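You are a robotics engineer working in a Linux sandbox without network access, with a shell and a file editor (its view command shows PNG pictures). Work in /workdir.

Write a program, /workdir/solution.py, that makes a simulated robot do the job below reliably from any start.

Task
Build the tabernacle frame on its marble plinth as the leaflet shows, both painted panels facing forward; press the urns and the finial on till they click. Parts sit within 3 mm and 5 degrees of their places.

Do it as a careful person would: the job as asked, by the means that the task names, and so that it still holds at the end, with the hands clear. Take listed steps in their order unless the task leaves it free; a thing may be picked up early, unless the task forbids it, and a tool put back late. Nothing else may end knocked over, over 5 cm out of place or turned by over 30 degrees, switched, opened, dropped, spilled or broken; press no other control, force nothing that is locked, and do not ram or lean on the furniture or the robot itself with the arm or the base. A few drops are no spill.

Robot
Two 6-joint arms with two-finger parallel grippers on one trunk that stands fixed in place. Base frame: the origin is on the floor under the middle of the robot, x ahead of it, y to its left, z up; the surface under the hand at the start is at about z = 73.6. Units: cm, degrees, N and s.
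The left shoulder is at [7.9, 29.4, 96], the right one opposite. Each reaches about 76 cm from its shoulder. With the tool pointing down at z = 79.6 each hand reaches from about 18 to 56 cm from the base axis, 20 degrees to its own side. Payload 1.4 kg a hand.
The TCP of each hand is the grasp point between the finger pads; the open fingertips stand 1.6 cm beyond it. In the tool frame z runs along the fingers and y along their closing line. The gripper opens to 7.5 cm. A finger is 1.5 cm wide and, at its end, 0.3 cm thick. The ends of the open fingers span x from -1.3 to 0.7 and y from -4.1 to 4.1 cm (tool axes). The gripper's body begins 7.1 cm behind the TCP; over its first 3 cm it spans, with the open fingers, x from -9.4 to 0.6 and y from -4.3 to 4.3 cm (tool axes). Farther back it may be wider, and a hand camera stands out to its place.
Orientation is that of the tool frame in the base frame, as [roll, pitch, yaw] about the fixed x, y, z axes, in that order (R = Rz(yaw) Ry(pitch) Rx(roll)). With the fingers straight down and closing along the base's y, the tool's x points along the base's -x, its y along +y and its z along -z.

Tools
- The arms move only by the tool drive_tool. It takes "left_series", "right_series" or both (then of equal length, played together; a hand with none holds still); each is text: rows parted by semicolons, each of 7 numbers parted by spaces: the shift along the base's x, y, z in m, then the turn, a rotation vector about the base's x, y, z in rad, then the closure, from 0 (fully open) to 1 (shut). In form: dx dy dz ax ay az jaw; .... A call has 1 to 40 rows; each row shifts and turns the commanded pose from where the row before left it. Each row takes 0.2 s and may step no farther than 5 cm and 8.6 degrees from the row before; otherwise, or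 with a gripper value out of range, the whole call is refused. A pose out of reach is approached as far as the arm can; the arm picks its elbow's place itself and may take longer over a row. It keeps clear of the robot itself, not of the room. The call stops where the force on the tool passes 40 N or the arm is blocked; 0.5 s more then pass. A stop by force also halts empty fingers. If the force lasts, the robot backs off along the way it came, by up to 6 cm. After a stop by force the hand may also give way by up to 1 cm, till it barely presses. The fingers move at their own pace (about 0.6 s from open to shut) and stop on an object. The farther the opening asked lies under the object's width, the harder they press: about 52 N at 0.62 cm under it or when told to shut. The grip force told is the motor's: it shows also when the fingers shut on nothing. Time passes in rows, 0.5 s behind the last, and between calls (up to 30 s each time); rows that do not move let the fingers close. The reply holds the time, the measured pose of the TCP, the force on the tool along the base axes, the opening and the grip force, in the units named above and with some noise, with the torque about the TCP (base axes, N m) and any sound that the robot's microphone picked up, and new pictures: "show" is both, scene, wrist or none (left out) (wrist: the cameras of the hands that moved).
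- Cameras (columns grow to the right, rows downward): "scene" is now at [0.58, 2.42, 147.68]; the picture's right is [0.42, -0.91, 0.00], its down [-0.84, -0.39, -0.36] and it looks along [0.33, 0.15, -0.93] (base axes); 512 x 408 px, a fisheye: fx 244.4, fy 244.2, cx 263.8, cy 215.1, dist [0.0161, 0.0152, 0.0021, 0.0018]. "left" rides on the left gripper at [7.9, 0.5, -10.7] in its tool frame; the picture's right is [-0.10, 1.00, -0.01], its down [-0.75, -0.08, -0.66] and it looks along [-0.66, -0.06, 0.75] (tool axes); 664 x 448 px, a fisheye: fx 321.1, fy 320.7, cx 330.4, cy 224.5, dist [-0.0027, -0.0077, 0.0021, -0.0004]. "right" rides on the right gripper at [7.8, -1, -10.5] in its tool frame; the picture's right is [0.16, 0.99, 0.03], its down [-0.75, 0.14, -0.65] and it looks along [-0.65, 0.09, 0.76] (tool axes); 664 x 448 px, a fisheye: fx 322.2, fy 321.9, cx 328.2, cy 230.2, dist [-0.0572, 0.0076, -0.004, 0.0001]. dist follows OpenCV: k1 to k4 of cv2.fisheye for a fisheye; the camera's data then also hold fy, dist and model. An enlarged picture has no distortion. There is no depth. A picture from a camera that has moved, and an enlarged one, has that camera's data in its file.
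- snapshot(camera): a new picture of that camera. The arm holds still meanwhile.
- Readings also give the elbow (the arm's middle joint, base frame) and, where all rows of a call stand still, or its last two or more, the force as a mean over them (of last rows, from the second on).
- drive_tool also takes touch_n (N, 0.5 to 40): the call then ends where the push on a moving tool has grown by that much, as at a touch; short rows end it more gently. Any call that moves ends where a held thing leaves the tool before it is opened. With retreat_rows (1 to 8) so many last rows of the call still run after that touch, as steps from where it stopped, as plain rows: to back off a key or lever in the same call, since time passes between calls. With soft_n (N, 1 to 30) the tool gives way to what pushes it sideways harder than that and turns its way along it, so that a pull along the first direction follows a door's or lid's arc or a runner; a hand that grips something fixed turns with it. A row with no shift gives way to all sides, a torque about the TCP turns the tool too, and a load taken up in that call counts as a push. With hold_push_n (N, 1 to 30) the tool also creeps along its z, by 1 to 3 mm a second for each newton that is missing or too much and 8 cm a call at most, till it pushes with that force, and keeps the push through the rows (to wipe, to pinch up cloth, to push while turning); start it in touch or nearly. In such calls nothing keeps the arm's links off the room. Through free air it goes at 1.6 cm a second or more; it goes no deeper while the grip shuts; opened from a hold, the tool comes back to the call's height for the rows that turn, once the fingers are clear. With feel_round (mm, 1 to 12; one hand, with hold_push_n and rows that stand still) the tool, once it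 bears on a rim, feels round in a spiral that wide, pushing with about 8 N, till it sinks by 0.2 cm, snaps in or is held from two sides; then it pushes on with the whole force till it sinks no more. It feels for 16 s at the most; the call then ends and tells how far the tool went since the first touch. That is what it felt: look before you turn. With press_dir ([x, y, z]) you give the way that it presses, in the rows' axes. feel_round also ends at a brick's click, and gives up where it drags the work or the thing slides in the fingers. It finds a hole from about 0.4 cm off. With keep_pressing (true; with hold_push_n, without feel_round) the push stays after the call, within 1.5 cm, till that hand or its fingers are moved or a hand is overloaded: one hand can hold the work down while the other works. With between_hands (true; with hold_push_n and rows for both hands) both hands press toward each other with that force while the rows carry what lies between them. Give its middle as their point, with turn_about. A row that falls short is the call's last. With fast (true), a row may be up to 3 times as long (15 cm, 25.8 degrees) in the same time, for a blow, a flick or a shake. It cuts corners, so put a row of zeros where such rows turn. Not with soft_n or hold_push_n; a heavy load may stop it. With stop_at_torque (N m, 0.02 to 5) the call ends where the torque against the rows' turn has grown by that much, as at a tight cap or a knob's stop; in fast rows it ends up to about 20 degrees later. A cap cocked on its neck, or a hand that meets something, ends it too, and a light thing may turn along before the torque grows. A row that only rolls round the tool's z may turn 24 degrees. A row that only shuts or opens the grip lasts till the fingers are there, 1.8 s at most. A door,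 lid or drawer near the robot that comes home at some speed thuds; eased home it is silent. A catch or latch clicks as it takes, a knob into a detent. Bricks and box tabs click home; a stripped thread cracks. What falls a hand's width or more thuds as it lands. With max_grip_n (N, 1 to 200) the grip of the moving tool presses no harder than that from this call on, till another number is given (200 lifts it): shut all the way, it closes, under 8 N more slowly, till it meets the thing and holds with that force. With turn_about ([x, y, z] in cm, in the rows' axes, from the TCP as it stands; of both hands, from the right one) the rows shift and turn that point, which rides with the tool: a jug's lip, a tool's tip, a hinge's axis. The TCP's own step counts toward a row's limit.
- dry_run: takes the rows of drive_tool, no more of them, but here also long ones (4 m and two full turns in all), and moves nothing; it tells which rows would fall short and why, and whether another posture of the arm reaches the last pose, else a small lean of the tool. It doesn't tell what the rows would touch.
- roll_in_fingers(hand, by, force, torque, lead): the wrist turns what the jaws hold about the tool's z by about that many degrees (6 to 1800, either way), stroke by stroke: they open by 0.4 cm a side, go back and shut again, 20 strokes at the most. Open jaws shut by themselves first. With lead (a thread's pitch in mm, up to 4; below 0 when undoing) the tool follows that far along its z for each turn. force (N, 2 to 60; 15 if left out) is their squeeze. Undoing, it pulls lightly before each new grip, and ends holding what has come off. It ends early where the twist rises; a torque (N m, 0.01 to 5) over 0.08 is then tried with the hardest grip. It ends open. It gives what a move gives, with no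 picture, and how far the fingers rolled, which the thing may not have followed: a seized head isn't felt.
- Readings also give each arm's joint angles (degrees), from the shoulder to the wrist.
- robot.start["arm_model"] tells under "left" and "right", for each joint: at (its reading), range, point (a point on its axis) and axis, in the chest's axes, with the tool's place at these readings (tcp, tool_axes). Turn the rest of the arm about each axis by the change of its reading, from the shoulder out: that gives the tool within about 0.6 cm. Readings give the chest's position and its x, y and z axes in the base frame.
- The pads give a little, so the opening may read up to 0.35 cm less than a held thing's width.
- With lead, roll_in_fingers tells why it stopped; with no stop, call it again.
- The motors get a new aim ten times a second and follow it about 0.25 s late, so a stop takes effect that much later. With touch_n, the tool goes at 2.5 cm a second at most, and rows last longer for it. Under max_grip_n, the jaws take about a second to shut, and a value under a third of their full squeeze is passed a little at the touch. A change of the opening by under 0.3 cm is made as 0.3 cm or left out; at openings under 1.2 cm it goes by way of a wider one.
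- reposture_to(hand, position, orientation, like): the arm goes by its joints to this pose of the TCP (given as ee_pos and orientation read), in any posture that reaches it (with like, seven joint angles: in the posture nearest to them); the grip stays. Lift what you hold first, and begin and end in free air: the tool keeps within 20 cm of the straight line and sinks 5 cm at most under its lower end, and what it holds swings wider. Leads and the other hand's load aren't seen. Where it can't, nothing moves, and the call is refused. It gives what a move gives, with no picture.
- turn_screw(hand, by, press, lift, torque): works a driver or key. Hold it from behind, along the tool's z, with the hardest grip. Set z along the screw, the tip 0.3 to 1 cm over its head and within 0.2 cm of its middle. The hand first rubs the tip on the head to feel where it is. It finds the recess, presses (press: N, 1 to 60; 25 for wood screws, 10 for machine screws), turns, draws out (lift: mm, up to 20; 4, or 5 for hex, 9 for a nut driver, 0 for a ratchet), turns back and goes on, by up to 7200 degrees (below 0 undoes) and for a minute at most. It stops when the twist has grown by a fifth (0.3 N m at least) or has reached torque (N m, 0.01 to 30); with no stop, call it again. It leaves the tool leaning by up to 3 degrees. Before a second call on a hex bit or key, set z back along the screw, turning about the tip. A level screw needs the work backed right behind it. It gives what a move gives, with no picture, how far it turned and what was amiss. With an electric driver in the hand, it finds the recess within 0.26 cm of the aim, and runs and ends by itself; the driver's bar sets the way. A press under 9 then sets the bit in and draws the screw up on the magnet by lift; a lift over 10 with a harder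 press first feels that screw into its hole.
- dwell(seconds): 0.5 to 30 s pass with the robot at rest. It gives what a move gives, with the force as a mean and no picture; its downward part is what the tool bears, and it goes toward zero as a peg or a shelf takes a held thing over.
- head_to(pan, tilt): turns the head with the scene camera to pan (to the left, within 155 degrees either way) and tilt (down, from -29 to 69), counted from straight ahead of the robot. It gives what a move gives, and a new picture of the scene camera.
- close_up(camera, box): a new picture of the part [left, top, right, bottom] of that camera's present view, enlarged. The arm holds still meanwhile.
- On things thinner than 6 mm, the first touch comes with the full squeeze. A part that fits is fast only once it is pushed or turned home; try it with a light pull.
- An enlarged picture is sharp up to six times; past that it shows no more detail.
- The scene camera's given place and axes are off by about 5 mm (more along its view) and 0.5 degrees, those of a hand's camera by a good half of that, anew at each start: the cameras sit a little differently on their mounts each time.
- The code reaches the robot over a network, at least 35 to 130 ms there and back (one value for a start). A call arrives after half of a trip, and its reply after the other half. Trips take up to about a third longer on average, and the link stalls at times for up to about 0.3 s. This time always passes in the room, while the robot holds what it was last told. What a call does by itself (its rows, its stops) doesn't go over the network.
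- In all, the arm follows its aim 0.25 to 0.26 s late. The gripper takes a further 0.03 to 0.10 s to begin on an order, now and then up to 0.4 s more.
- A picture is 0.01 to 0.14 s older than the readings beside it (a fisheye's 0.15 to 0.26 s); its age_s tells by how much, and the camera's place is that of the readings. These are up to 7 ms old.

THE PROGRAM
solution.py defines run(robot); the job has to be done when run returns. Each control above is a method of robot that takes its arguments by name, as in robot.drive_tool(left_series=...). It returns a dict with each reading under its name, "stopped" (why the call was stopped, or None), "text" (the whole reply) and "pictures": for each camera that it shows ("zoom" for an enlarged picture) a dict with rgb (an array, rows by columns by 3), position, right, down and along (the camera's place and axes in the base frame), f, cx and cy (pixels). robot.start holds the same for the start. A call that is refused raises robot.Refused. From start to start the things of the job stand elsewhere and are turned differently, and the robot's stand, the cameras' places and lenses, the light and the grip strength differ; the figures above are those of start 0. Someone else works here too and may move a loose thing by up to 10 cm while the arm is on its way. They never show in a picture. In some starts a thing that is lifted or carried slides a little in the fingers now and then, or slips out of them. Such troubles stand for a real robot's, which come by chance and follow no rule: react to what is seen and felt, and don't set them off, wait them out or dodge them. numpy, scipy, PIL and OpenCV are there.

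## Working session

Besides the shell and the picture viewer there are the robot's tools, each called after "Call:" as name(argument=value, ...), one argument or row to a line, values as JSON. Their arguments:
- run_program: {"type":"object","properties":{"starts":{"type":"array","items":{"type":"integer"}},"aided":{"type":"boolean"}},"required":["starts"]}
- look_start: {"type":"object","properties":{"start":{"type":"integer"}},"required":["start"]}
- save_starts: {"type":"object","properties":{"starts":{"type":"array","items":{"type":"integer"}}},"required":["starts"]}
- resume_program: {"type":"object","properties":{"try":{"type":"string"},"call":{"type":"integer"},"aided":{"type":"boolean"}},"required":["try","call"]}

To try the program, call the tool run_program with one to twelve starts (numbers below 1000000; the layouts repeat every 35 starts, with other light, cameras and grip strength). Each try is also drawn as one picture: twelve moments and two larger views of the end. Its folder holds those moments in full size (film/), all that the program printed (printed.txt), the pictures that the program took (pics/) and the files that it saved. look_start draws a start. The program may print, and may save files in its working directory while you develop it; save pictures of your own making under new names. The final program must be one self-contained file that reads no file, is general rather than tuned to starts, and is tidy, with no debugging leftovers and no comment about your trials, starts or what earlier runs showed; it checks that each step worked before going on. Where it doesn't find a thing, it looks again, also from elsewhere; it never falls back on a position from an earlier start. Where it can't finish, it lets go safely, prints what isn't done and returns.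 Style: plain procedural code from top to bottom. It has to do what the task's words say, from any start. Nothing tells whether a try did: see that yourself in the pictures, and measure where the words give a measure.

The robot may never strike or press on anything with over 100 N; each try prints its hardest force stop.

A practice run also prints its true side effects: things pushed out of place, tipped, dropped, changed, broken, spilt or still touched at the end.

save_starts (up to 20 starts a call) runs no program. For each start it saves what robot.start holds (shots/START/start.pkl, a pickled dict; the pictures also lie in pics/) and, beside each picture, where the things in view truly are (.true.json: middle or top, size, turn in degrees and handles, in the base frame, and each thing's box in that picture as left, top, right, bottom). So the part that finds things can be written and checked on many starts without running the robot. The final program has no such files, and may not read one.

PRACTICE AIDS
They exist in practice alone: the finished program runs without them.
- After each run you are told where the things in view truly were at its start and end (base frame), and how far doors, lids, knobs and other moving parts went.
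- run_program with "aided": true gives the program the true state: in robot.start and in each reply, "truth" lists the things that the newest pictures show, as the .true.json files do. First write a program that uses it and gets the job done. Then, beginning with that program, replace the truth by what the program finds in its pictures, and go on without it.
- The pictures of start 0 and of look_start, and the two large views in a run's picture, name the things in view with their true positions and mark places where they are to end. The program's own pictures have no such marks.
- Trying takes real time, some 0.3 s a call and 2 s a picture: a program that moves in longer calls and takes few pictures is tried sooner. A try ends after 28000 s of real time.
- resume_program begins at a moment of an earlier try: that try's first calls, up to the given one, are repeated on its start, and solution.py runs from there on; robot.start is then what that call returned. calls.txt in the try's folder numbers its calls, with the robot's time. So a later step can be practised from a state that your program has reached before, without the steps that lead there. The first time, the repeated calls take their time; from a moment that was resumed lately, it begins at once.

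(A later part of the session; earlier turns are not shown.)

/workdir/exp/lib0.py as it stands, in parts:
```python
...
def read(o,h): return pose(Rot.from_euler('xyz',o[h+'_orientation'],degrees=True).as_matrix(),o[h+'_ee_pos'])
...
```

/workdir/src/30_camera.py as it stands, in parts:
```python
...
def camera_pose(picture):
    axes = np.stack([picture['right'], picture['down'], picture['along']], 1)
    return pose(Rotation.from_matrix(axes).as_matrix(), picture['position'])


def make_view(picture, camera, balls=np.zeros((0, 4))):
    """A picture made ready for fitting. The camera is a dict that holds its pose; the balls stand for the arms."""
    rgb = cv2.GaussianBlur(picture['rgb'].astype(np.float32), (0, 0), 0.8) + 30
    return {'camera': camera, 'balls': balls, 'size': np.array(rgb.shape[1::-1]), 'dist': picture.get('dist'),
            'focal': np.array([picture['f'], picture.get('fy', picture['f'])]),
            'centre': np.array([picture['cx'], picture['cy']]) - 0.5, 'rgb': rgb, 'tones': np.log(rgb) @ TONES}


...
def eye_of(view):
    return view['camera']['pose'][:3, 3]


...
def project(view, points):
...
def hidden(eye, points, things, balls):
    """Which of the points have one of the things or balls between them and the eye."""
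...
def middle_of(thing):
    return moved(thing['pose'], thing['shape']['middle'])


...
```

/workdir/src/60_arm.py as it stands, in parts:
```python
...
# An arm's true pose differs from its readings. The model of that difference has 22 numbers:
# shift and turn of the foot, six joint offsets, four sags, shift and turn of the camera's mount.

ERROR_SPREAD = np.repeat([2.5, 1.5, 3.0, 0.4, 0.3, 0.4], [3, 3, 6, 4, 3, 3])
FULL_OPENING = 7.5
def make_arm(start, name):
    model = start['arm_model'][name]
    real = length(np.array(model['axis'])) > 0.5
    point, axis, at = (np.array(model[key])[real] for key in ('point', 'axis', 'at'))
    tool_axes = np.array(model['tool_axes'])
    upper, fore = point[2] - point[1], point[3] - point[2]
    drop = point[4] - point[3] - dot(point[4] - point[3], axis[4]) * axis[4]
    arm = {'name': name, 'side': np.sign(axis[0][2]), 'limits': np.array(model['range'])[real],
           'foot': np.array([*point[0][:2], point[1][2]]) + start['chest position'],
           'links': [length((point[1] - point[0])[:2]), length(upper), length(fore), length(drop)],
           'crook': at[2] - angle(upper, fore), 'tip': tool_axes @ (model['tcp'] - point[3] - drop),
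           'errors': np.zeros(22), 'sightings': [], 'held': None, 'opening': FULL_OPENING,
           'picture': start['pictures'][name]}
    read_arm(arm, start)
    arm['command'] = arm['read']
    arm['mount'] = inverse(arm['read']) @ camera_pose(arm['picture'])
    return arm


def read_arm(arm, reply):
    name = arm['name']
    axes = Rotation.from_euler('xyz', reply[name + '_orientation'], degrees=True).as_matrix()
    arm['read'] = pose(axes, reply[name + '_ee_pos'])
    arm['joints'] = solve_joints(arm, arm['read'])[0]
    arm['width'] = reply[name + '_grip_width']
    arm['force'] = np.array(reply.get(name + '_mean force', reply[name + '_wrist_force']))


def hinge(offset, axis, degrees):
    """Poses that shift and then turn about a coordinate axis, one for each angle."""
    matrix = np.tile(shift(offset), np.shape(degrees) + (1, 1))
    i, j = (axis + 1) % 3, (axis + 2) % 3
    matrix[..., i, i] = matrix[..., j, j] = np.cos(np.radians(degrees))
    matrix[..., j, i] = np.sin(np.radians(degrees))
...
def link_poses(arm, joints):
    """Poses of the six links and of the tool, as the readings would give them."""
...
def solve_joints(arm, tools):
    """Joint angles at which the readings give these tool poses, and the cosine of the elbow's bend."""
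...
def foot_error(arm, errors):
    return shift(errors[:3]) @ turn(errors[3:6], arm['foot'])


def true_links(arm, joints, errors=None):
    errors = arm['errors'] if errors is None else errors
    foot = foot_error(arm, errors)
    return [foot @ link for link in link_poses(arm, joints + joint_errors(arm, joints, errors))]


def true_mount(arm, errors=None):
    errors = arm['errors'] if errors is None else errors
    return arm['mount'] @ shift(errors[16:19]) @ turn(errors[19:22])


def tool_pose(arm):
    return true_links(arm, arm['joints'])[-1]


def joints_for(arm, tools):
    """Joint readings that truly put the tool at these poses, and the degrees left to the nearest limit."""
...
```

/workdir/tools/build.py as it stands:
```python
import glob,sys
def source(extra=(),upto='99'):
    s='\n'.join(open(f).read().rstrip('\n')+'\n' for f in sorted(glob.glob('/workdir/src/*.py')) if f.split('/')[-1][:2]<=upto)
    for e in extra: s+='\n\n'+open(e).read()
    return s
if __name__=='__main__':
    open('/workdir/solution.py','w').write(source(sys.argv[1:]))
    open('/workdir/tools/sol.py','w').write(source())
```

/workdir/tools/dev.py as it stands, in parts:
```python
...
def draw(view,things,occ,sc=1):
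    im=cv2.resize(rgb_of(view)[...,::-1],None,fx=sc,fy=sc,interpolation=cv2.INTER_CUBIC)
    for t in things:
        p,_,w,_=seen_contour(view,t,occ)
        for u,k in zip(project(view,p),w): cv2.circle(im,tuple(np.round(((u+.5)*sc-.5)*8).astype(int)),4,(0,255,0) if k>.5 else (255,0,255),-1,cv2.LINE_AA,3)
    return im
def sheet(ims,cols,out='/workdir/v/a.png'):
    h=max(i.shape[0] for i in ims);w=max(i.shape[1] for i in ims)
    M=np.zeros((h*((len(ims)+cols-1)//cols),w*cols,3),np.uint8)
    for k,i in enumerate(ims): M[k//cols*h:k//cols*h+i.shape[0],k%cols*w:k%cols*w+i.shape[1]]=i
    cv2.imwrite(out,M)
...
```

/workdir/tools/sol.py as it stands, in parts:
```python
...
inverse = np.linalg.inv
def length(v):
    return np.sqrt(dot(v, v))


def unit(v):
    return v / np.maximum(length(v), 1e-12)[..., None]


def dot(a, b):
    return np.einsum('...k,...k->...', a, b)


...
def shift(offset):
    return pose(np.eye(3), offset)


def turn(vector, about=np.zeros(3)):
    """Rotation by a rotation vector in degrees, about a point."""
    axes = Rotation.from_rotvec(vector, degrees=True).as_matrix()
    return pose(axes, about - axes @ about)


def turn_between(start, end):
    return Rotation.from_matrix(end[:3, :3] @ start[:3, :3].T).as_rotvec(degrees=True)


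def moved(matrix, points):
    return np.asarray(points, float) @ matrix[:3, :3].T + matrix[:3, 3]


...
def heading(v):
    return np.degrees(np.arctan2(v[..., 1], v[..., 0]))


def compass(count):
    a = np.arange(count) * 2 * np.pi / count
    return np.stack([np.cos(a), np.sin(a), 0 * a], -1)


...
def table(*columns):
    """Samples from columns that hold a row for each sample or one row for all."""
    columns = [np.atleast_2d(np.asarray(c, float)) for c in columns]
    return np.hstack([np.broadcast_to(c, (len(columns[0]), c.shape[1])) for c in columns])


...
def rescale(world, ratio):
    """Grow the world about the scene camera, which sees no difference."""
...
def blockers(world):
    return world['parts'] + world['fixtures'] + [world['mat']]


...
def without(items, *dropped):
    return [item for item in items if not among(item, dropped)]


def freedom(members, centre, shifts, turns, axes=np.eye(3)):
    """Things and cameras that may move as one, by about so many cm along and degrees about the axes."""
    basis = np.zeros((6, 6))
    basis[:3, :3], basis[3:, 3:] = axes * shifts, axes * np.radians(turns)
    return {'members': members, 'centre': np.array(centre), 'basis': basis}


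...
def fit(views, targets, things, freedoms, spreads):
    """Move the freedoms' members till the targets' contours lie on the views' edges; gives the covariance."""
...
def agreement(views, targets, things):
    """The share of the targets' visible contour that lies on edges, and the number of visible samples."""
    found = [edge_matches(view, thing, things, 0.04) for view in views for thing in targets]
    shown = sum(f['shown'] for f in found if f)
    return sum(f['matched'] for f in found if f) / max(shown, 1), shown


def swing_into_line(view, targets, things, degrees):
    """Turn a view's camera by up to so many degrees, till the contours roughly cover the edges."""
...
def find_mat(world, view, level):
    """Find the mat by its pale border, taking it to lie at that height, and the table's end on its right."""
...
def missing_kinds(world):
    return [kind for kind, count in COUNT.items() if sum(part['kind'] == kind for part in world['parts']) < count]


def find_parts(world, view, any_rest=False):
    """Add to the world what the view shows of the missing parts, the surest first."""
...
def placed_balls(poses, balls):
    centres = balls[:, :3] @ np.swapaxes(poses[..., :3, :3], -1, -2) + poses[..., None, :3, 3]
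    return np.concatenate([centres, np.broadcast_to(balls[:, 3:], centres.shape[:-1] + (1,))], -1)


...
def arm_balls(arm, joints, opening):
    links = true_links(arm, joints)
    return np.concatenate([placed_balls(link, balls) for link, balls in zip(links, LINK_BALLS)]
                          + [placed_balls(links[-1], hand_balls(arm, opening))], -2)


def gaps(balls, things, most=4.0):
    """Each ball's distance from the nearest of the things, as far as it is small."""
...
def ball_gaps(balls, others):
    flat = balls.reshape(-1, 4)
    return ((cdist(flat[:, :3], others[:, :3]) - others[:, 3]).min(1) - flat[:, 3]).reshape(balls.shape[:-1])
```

```bash
cd /workdir && python - <<'EOF'
s=open('src/60_arm.py').read()
s=s.replace("""           'errors': np.zeros(22), 'sightings': [], 'held': None, 'opening': FULL_OPENING,
           'picture': start['pictures'][name]}
    read_arm(arm, start)
    arm['command'] = arm['read']
    arm['mount'] = inverse(arm['read']) @ camera_pose(arm['picture'])
""","""           'errors': np.zeros(22), 'trim': np.eye(4), 'sightings': [], 'held': None, 'opening': FULL_OPENING,
           'grey': np.zeros(2, np.float32)}
    read_arm(arm, start)
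    arm['command'] = arm['read']
    arm['mount'] = inverse(arm['read']) @ camera_pose(start['pictures'][name])
""")
s=s.replace("""reply[name + '_wrist_force']))
""","""reply[name + '_wrist_force']))
    carry_along(arm)


def carry_along(arm):
    if arm['held']:
        arm['held']['pose'] = tool_pose(arm) @ arm['held']['in_hand']
""")
s=s.replace("    return shift(errors[:3]) @ turn(errors[3:6], arm['foot'])","    return arm['trim'] @ shift(errors[:3]) @ turn(errors[3:6], arm['foot'])")
s=s.replace("# shift and turn of the foot, six joint offsets, four sags, shift and turn of the camera's mount.","# shift and turn of the foot, six joint offsets, four sags, shift and turn of the camera's mount.\n# What the latest picture shows beyond that model is the trim, which holds till the arm travels on.")
s+='''

def misfits(arm, errors, sightings):
    """How far the model's camera poses lie from those that the pictures gave, in units of their noise."""
    seen, joints, weights = (np.array([s[key] for s in sightings]) for key in ('pose', 'joints', 'weight'))
    model = true_links(arm, joints, errors)[-1] @ true_mount(arm, errors)
    turns = Rotation.from_matrix(seen[:, :3, :3] @ model[:, :3, :3].transpose(0, 2, 1)).as_rotvec()
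    misses = np.einsum('nij,nj->ni', weights, np.hstack([seen[:, :3, 3] - model[:, :3, 3], turns]))
    return np.append(misses / (1 + dot(misses, misses)[:, None] / 16) ** 0.3, errors / ERROR_SPREAD)


def calibrate(arm):
    arm['trim'] = np.eye(4)
    arm['errors'] = least_squares(lambda errors: misfits(arm, errors, arm['sightings']), arm['errors'],
                                  x_scale=ERROR_SPREAD, ftol=1e-3).x
'''
open('src/60_arm.py','w').write(s)
EOF
cat > src/65_move.py <<'EOF'

# ---------------------------------------------------------------- moving

PARKED = np.array([16.0, -35, 75, 50, 90, 0])
CM_PER_DEGREE = np.array([0.8, 0.8, 0.7, 0.4, 0.3, 0.2])


class Setback(Exception):
    """A step did not work; the message says why."""


def other_arm(world, arm):
    return without(world['arms'], arm)[0]


def present_balls(arm):
    return arm_balls(arm, arm['joints'], arm['width'])


def robot_balls(world):
    return np.vstack([present_balls(arm) for arm in world['arms']])


def obstacles(world, *ignored):
    return without(blockers(world) + world['room'], *ignored)


def arm_gaps(world, arm, joints, opening, things):
    """For each set of joint angles, each ball's distance from the things, the other arm and its own shoulder."""
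    balls = arm_balls(arm, joints, opening)
    found = np.minimum(gaps(balls[:, 3:], things), ball_gaps(balls[:, 3:], present_balls(other_arm(world, arm))[::2]) - 2)
    found[:, 12:] = np.minimum(found[:, 12:], (length(balls[:, 15:, None, :3] - balls[:, None, :7:2, :3])
                                               - balls[:, None, :7:2, 3]).min(-1) - balls[:, 15:, 3])
    return found


def clearance(world, arm, joints):
    held = arm['held']
    things = obstacles(world, held)
    found = arm_gaps(world, arm, joints, max(arm['width'], arm['opening']), things).min(1)
    if held:
        points = np.vstack([held['shape']['corners'][::2], held['shape']['edges'][::7, :3], held['shape']['skin'][::17, :3]])
        balls = placed_balls(true_links(arm, joints)[-1] @ held['in_hand'], table(points, 0.1))
        found = np.minimum(found, np.minimum(gaps(balls, things), ball_gaps(balls, present_balls(other_arm(world, arm)))).min(1))
    return found


def plan_path(world, arm, goal, margin):
    """Joint angles that lead to the goal on straight lines, clear of everything and with the hand kept low."""
    ends = np.array([arm['joints'], goal])
    at_ends = clearance(world, arm, ends) - 0.15

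    def free(joints):
        needed = (at_ends + 0.1 * cdist(joints * CM_PER_DEGREE, ends * CM_PER_DEGREE)).min(1)
        return clearance(world, arm, joints) >= np.minimum(needed, margin)

    def passable(a, b):
        return free(np.linspace(a, b, int(length((b - a) * CM_PER_DEGREE) / 1.2) + 3)).all()

    if passable(*ends):
        return ends
    chance = world['chance']
    for count, scatter in ((250, 10), (500, 25)):
        share = np.clip(chance.uniform(-0.3, 1.3, (count, 1)), 0, 1)
        nodes = ends[0] + share * (ends[1] - ends[0])
        nodes = nodes + chance.normal(size=(count, 6)) * chance.uniform(0.1, 1, (count, 1)) * scatter / np.sqrt(CM_PER_DEGREE)
        nodes = np.clip(nodes, np.maximum(arm['limits'][:, 0] + 6, [-90, -90, arm['crook'] + 15, -90, 25, -180]),
                        np.minimum(arm['limits'][:, 1] - 6, [120, 120, 170, 90, 155, 180]))
        nodes = np.vstack([ends, nodes[free(nodes) & (wrist_reach(arm, nodes) > 7)]])
        heights = link_poses(arm, nodes)[-1][:, 2, 3] - world['mat']['pose'][2, 3]
        costs = (cdist(nodes * CM_PER_DEGREE, nodes * CM_PER_DEGREE) + 5) * (1 + np.add.outer(heights, heights) / 100)
        checked = set()
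        for _ in range(3 * count):
            total, before = dijkstra(costs, indices=0, return_predecessors=True)
            if np.isinf(total[1]):
                break
            route = [1]
            while route[0]:
                route.insert(0, before[route[0]])
            for a, b in (pair for pair in zip(route, route[1:]) if pair not in checked):
                if not passable(nodes[a], nodes[b]):
                    costs[a, b] = costs[b, a] = 0
                    break
                checked.add((a, b))
            else:
                return nodes[route]
    raise Setback('no clear way for the %s arm' % arm['name'])


def wrist_reach(arm, joints):
    links = link_poses(arm, joints)
    return dot(links[4][..., :3, 3] - arm['foot'], links[0][..., :3, 0])


def drive(world, arm, readings, **options):
    """Step the command as the readings are to step; tells whether the call ran to its end."""
    rows, last = [], arm['read']
    for reading in readings:
        offset, twist = reading[:3, 3] - last[:3, 3], turn_between(last, reading)
        rows.append(' '.join('%.6f' % v for v in [*offset / 100, *np.radians(twist), 1 - arm['opening'] / FULL_OPENING]))
        arm['command'], last = shift(offset) @ turn(twist, arm['command'][:3, 3]) @ arm['command'], reading
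    for first in range(0, len(rows), 40):
        reply = world['robot'].drive_tool(**{arm['name'] + '_series': '; '.join(rows[first:first + 40])}, **options)
        arm['reply'] = reply
        for each in world['arms']:
            read_arm(each, reply)
        if reply['stopped']:
            arm['command'] = arm['read']
            return False
    return True


def eased(readings_at, stride):
    """Readings along a way given as a function of 0 to 1, with a gentle start and end."""
    rough = readings_at(np.linspace(0, 1, 9))
    rows = 8 * max(max(length(b[:3, 3] - a[:3, 3]) / stride, length(turn_between(a, b)) / 7) for a, b in zip(rough, rough[1:]))
    share = np.linspace(0, 1, int(1.5 * rows) + 3)[1:]
    return list(readings_at(share * share * (3 - 2 * share)))


def follow(world, arm, path):
    readings = [reading for a, b in zip(path, path[1:]) for reading in
                eased(lambda share: link_poses(arm, a + share[:, None] * (b - a))[-1], 3 if arm['held'] else 4.4)]
    if not drive(world, arm, readings + readings[-1:]):
        raise Setback('the %s arm was stopped on its way: %s' % (arm['name'], arm['reply']['stopped']))


def travel(world, arm, goal, margin=1.5):
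    arm['trim'] = np.eye(4)
    if np.abs(goal - arm['joints']).max() > 1.5:
        follow(world, arm, plan_path(world, arm, goal, margin))


def travel_to(world, arm, tool, margin=1.5):
    arm['trim'] = np.eye(4)
    travel(world, arm, joints_for(arm, tool)[0], margin)


def readings_for(arm, tools):
    joints, room = joints_for(arm, np.array([tool_pose(arm), *tools]))
    if room[1:].min() < min(room[0], 0) - 2:
        raise Setback('the %s arm cannot reach that far' % arm['name'])
    return link_poses(arm, joints[1:] + arm['joints'] - joints[0])[-1]


def glide(world, arm, tool, stride=1.5, **options):
    """Move the tool on a straight line."""
    start = tool_pose(arm)
    offset, twist = tool[:3, 3] - start[:3, 3], turn_between(start, tool)
    readings = eased(lambda share: readings_for(arm, [shift(s * offset) @ turn(s * twist, start[:3, 3]) @ start for s in share]), stride)
    return drive(world, arm, readings + readings[-1:] * 2, **options)


def set_opening(world, arm, opening, **options):
    arm['opening'] = float(np.clip(opening, 0, FULL_OPENING))
    drive(world, arm, [arm['read']] * 3, **options)
EOF
cat > src/70_look.py <<'EOF'

# ---------------------------------------------------------------- looking

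DOWN = turn(180 * Y)
ATTITUDES = np.array([turn(-tilt * Y) @ turn(swing * X) @ DOWN @ turn(roll * Z) for tilt in range(-15, 91, 15)
                      for swing in range(-50, 51, 25) for roll in range(-100, 101, 25)])


def enlarged(world, name, view, points, least=20):
    """A picture of the square that holds these points in a camera's view."""
    pixels = project(view, points)
    half = min(max(np.ptp(pixels, axis=0).max() / 2, least), view['size'].min() / 2 - 1)
    centre = np.clip((pixels.min(0) + pixels.max(0)) / 2, half, view['size'] - half)
    box = [int(v) for v in (*(centre - half), *(centre + half))]
    return world['robot'].close_up(camera=name, box=box)['pictures']['zoom']


def survey(world, level):
    """The whole work top, in enlarged pictures of the scene camera."""
    spots = [(30, y) for y in (58, 29, 4, -20, -45)] + [(66, y) for y in (56, 23, -8, -40)]
    tiles = [enlarged(world, 'scene', world['overview'], [(*spot, level)], 55) for spot in spots]
    return make_view(mosaic(tiles), world['scene'], robot_balls(world))


def landmarks(world, *ignored):
    return without(world['parts'] + [world['mat']], *ignored, *(arm['held'] for arm in world['arms']))


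def locate_hand(world, arm, picture, ignored=()):
    """Find where a hand's camera truly was, from the known things in its picture, and learn from that."""
    arm['trim'] = np.eye(4)
    joints = solve_joints(arm, camera_pose(picture) @ inverse(arm['mount']))[0]
    expected = true_links(arm, joints)[-1] @ true_mount(arm)
    camera = {'pose': expected, 'grey': arm['grey']}
    view, own_balls = make_view(picture, camera), arm_balls(arm, joints, arm['width'])
    targets, things = landmarks(world, *ignored), blockers(world)
    doubt = max(1.2 * 0.6 ** len(arm['sightings']), 0.1)

    def follow_camera():
        view['balls'] = np.vstack([placed_balls(camera['pose'] @ inverse(expected), own_balls),
                                   present_balls(other_arm(world, arm))])

    follow_camera()
    for degrees in (9 * doubt, 3 * doubt) if doubt > 0.1 else ():
        swing_into_line(view, targets, things, degrees)
        follow_camera()
    free = freedom([camera], eye_of(view), 1.5 * doubt, 3 * doubt)
    spreads = np.geomspace(1.5 * doubt, 0.06, 10 if doubt > 0.1 else 4)
    certainty = inverse(fit([view], targets, things, [free], spreads)) - 0.999 * np.eye(6)
    view['matched'], shown = agreement([view], targets, things)
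    if view['matched'] > 0.55 and shown > 100:
        noise = free['basis'] @ inverse(certainty) @ free['basis'].T * 4 + np.diag(np.repeat([0.04, 0.0015], 3) ** 2)
        arm['sightings'].append({'pose': camera['pose'], 'joints': joints, 'weight': inverse(np.linalg.cholesky(noise))})
        calibrate(arm)
    else:
        camera['pose'] = expected
    follow_camera()
    return view


def look(world, arm, ignored=()):
    """A view from a hand; afterwards the hand's pose agrees with it."""
    picture = world['robot'].snapshot(camera=arm['name'])['pictures'][arm['name']]
    view = locate_hand(world, arm, picture, ignored)
    arm['read'] = camera_pose(picture) @ inverse(arm['mount'])
    arm['joints'] = solve_joints(arm, arm['read'])[0]
    trim_to(arm, view['camera'])
    return view


def trim_to(arm, camera):
    arm['trim'] = camera['pose'] @ inverse(tool_pose(arm) @ true_mount(arm)) @ arm['trim']
    carry_along(arm)


def viewpoint(world, arm, points, distances, cost, margin=2.0, ignored=()):
    """The cheapest joint angles from which the hand's camera shows the points, with that cost."""
    centre, mount = points.mean(0), true_mount(arm)
    tools = shift(centre) @ turn(heading(centre - arm['foot']) * Z) @ ATTITUDES
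    tools = np.vstack([tools @ shift(-moved(mount, far * unit(Z - 0.3 * Y))) for far in distances])
    joints, room = joints_for(arm, tools)
    usable = (room > 8) & (wrist_reach(arm, joints) > 10)
    joints, eyes = joints[usable], (tools[usable] @ mount)[:, :3, 3]
    costs, found = cost(joints, eyes), [(np.inf, None)]
    clear = np.flatnonzero(clearance(world, arm, joints) > margin) if len(joints) else []
    for k in sorted(clear, key=lambda k: costs[k]):
        if costs[k] > found[-1][0]:
            break
        balls = np.vstack([arm_balls(arm, joints[k], arm['width']), present_balls(other_arm(world, arm))])
        total = costs[k] + 10 * hidden(eyes[k], points, without(blockers(world), *ignored), balls).mean()
        if total < found[-1][0]:
            found.append((total, joints[k]))
    return found[-1]


def learn_arm(world, arm):
    """Look at the parts from several unlike postures, to learn how the arm differs from its readings."""
    for _ in range(12):
        if len(arm['sightings']) >= 7:
            return
        middles = np.array([middle_of(part) for part in world['parts']])
        known = np.array([s['joints'] for s in arm['sightings']] + [arm['joints']])
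        step = 45 + 20 * len(arm['sightings'])

        def novelty(joints, eyes):
            return np.abs(cdist(joints * [2, 1, 1, 1, 1, 0.6], known * [2, 1, 1, 1, 1, 0.6]).min(1) - step) / 10

        spots = moved(world['mat']['pose'], [(x, -10, 3) for x in (-28, -10, 10, 28)])
        spots = [spot for spot in spots if (length(middles - spot) < 22).sum() > 2]
        cost, joints = min((viewpoint(world, arm, spot[None], (26, 33, 40), novelty, 3.5) for spot in spots),
                           key=lambda entry: entry[0])
        if joints is None:
            break
        travel(world, arm, joints, 3.5)
        look(world, arm)
    raise Setback('the %s hand cannot find its bearings' % arm['name'])


def learn_scale(world):
    """The pictures leave the size of the world open; the arms' known lengths settle it."""
    eye = world['scene']['pose'][:3, 3]

    def misses(values):
        grown = [[dict(s, pose=shift(values[0] * (s['pose'][:3, 3] - eye)) @ s['pose']) for s in arm['sightings']]
                 for arm in world['arms']]
        return np.concatenate([values[:1] / 0.02, *map(misfits, world['arms'], values[1:].reshape(2, -1), grown)])

    for arm in world['arms']:
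        arm['trim'] = np.eye(4)
    guess = np.concatenate([[0], *(arm['errors'] for arm in world['arms'])])
    rescale(world, 1 + least_squares(misses, guess, x_scale='jac', ftol=1e-4).x[0])
    for arm in world['arms']:
        calibrate(arm)


def park(world):
    for arm in world['arms']:
        travel(world, arm, PARKED)


def get_bearings(robot):
    """Raise the arms, find the mat and the parts, and learn the arms' errors."""
    arms = [make_arm(robot.start, name) for name in ('left', 'right')]
    world = {'robot': robot, 'arms': arms, 'parts': [], 'chance': np.random.default_rng(0)}
    for arm in arms:
        follow(world, arm, [arm['joints'], PARKED])
    picture = robot.head_to(pan=5, tilt=62)['pictures']['scene']
    world['scene'] = {'pose': camera_pose(picture), 'grey': np.zeros(2, np.float32)}
    world['overview'] = make_view(picture, world['scene'])
    view = survey(world, 74.5)
    if not find_mat(world, view, 74.5):
        raise Setback('the mat is not in sight')
    find_parts(world, view)
    for arm in arms:
        locate_hand(world, arm, robot.start['pictures'][arm['name']])
        learn_arm(world, arm)
        travel(world, arm, PARKED)
    learn_scale(world)
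    return world
EOF
cat > exp/dbg.py <<'EOF'
# ---- development hooks (not part of the final program)
import pickle,time,traceback
np.set_printoptions(precision=2,suppress=True,linewidth=200)
LOG=open('log.txt','w');T0=time.time();DBG={'calls':0,'truth':None,'t':0,'world':None}
def log(*a): print('%4d %4.0fs'%(DBG['calls'],time.time()-T0),*a,file=LOG,flush=True)
class Spy:
    def __init__(s,r): s.r=r;s.start=r.start;s.Refused=r.Refused
    def __getattr__(s,n):
        f=getattr(s.r,n)
        def g(**k):
            o=f(**k);DBG['calls']+=1
            if o.get('truth'): DBG['truth']=o['truth']
            if n=='head_to': DBG['truth0']=o.get('truth');DBG['head']=o
            if n=='drive_tool':
                ex=[l for l in o['text'].split('\n') if l and not l.startswith(('t:','left_','right_','chest','head','left joints allow','right joints allow','truth'))]
                if ex or o['stopped']: log('   !',o['stopped'],[e[:200] for e in ex])
            return o
        return g
def dump(world,name):
    w={k:v for k,v in world.items() if k not in('robot',)}
    for a in w['arms']: a['reply']={k:v for k,v in a.get('reply',{}).items() if k!='pictures'}
    pickle.dump((w,DBG.get('truth0'),DBG['calls']),open(name+'.pkl','wb'))
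_locate_hand=locate_hand
def locate_hand(world,arm,picture,ignored=()):
    DBG['world']=world
    arm['trim']=np.eye(4);q=solve_joints(arm,camera_pose(picture)@inverse(arm['mount']))[0];E=true_links(arm,q)[-1]@true_mount(arm)
    v=_locate_hand(world,arm,picture,ignored)
    log('  look',arm['name'],q.round(),'m%.2f'%v['matched'],'d%.2f a%.2f'%(length(eye_of(v)-E[:3,3]),length(turn_between(E,v['camera']['pose']))))
    return v
_mosaic=mosaic
def mosaic(tiles,**k):
    if 'tiles' not in DBG: DBG['tiles']=1;pickle.dump((DBG['head'],tiles),open('survey.pkl','wb'))
    return _mosaic(tiles,**k)
EOF
cat > exp/e1.py <<'EOF'
def run(robot):
    world=get_bearings(Spy(robot))
    log('scale',world['scale'],'z',world['mat']['pose'][2,3],missing_kinds(world))
    for a in world['arms']: log(a['errors'],misfits(a,a['errors'],a['sightings'])[:-22].std())
    dump(world,'world')
EOF
python tools/build.py exp/dbg.py exp/e1.py && python -c "import sys; sys.path.insert(0,'tools'); import sol"
```

```text
(no output)
```

Call:
run_program(
  starts=[1],
  aided=true,
)

```text
start 1: the program ran to its end; ended at 138 s after 39 calls; force stops 0; side effects: none; picture: runs/011_start1/film.png
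truly, at the start (base frame, cm): marble plinth middle [38.3, 19.8, 76.8], turned -75.0 degrees; blue pedestal middle [23.5, 10.6, 77.6], turned 59.0 degrees; column base middle [62.6, -2.7, 76.4], turned 4.0 degrees; red column middle [45.6, -9.1, 80.9], turned -72.0 degrees; column capital middle [53.7, -22.0, 76.0], turned 179.0 degrees; blue pedestal middle [39.4, -14.3, 77.6], turned 93.0 degrees; column base middle [32.9, -1.5, 76.4], turned -5.0 degrees; red column middle [48.6, -15.4, 80.9], turned -74.0 degrees; column capital middle [38.2, -23.8, 76.0], turned 138.0 degrees; blue apron panel middle [49.9, 20.1, 76.9], turned 99.0 degrees; gilt sill middle [21.6, 50.0, 75.8], turned 86.0 degrees; landscape panel middle [53.0, -12.4, 81.6], turned -20.0 degrees; blue frieze middle [30.5, 46.7, 77.2], turned 105.0 degrees; gilt cornice middle [37.2, 49.5, 76.1], turned 97.0 degrees; gilt pediment middle [49.9, 52.3, 77.4], turned 69.0 degrees; gilt urn middle [25.6, 3.3, 76.4], turned -54.0 degrees
truly, at the end (base frame, cm): marble plinth middle [38.3, 19.8, 76.8], turned -75.0 degrees; blue pedestal middle [23.5, 10.6, 77.6], turned 59.0 degrees; column base middle [62.6, -2.7, 76.4], turned 4.0 degrees; red column middle [45.6, -9.1, 80.9], turned -72.0 degrees; column capital middle [53.7, -22.0, 76.0], turned 179.0 degrees; blue pedestal middle [39.4, -14.3, 77.6], turned 93.0 degrees; column base middle [32.9, -1.5, 76.4], turned -5.0 degrees; red column middle [48.6, -15.4, 80.9], turned -74.0 degrees; column capital middle [38.2, -23.8, 76.0], turned 138.0 degrees; blue apron panel middle [49.9, 20.1, 76.9], turned 99.0 degrees; gilt sill middle [21.6, 50.0, 75.8], turned 86.0 degrees; landscape panel middle [53.0, -12.4, 81.6], turned -20.0 degrees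; blue frieze middle [30.5, 46.7, 77.2], turned 105.0 degrees; gilt cornice middle [37.2, 49.5, 76.1], turned 97.0 degrees; gilt pediment middle [49.9, 52.3, 77.4], turned 69.0 degrees; gilt urn middle [25.6, 3.3, 76.4], turned -54.0 degrees
```

```bash
cd /workdir && cat runs/011_start1/log.txt; head -5 runs/011_start1/calls.txt | cut -c1-150; tail -2 runs/011_start1/calls.txt | cut -c1-150
cat > /tmp/t9.py <<'EOF'
import sys; sys.path.insert(0,'/workdir/tools')
from dev import *
w,truth,n=pickle.load(open('/workdir/runs/011_start1/world.pkl','rb'))
st=pickle.load(open('/workdir/shots/1/start.pkl','rb'))
for a in w['arms']: read_arm(a,st)
ims=[]
def ov(v,B,sc):
    im=draw(v,[],[],sc)
    for b in B:
        d=unit(b[:3]-eye_of(v))
        if length(b[:3]-eye_of(v))<b[3]+1.5 or d@v['camera']['pose'][:3,2]<.3: continue
        e=unit(np.cross(d,[.1,.2,1]));f=np.cross(d,e);c=compass(16)
        u=project(v,b[:3]+b[3]*(c[:,:1]*e+c[:,1:2]*f))*sc
        cv2.polylines(im,[u.astype(np.int32)],True,(0,255,0),1,cv2.LINE_AA)
    return im
ims.append(ov(make_view(st['pictures']['scene'],dict(pose=camera_pose(st['pictures']['scene']))),robot_balls(w),1.6))
a=w['arms'][1]
ims.append(ov(make_view(st['pictures']['right'],dict(pose=tool_pose(a)@true_mount(a))),robot_balls(w),1.4)[::-1,::-1])
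sheet(ims,2)
EOF
python /tmp/t9.py
```

```text
  12   22s   look left [15. 12. 94. 75. 90. 15.] m0.88 d0.54 a3.32
  14   30s   look left [  7.   4. 129.  39. 124.  -9.] m0.89 d0.33 a0.46
  16   32s   look left [-24. -12. 118.  60.  90. -69.] m0.92 d0.48 a0.47
  18   37s   look left [ 53.  23. 101.  26.  90. -70.] m0.89 d0.73 a1.08
  21   45s   look left [-68.  45.  84.  78.  42. -31.] m0.92 d0.46 a0.60
  23   53s   look left [  2.  -3. 166. -27.  38. -73.] m0.86 d0.43 a0.40
  25   59s   look left [ 73.  -6. 114.  66. 124.  94.] m0.83 d0.31 a0.37
  26   62s   look right [44. 16. 88. 76. 90. 44.] m0.84 d1.45 a3.69
  28   67s   look right [23. 22. 96. 47. 52. 43.] m0.84 d0.54 a1.20
  30   71s   look right [ 31. -13. 128.  36.  89. -51.] m0.81 d0.22 a0.23
  32   74s   look right [ 30.  42.  54.  77.  60. -99.] m0.85 d0.53 a0.26
  34   85s   look right [   0.    8.  166.  -39.   39. -100.] m0.79 d0.25 a0.54
  36   99s   look right [69. 64. 56. -0. 87. -3.] m0.88 d0.57 a0.44
  38  103s   look right [ 19. -11. 162. -15.  81.  90.] m0.89 d0.20 a0.37
  39  106s scale 0.9779370015925891 z 75.37572026817955 []
  39  106s [-0.92 -0.63  0.21 -0.28 -0.96 -0.11  0.43  0.47  0.03 -0.98  3.09 -0.04  0.34  0.26  0.62 -0.6   0.44  0.24 -0.37  0.07  0.26 -0.04] 0.6967484990145012
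  39  106s [-0.64 -0.28  0.01 -0.03 -1.19  0.11  0.42  0.18  0.19 -0.37  1.38  3.25  0.36  0.18  0.19  0.33  0.06 -0.08  0.26 -0.02 -0.11 -0.04] 0.6070145057880121
1 5.0 s drive_tool
2 10.4 s drive_tool
3 11.8 s head_to
4 11.9 s close_up
5 12.0 s close_up
38 131.7 s snapshot
39 137.5 s drive_tool
```

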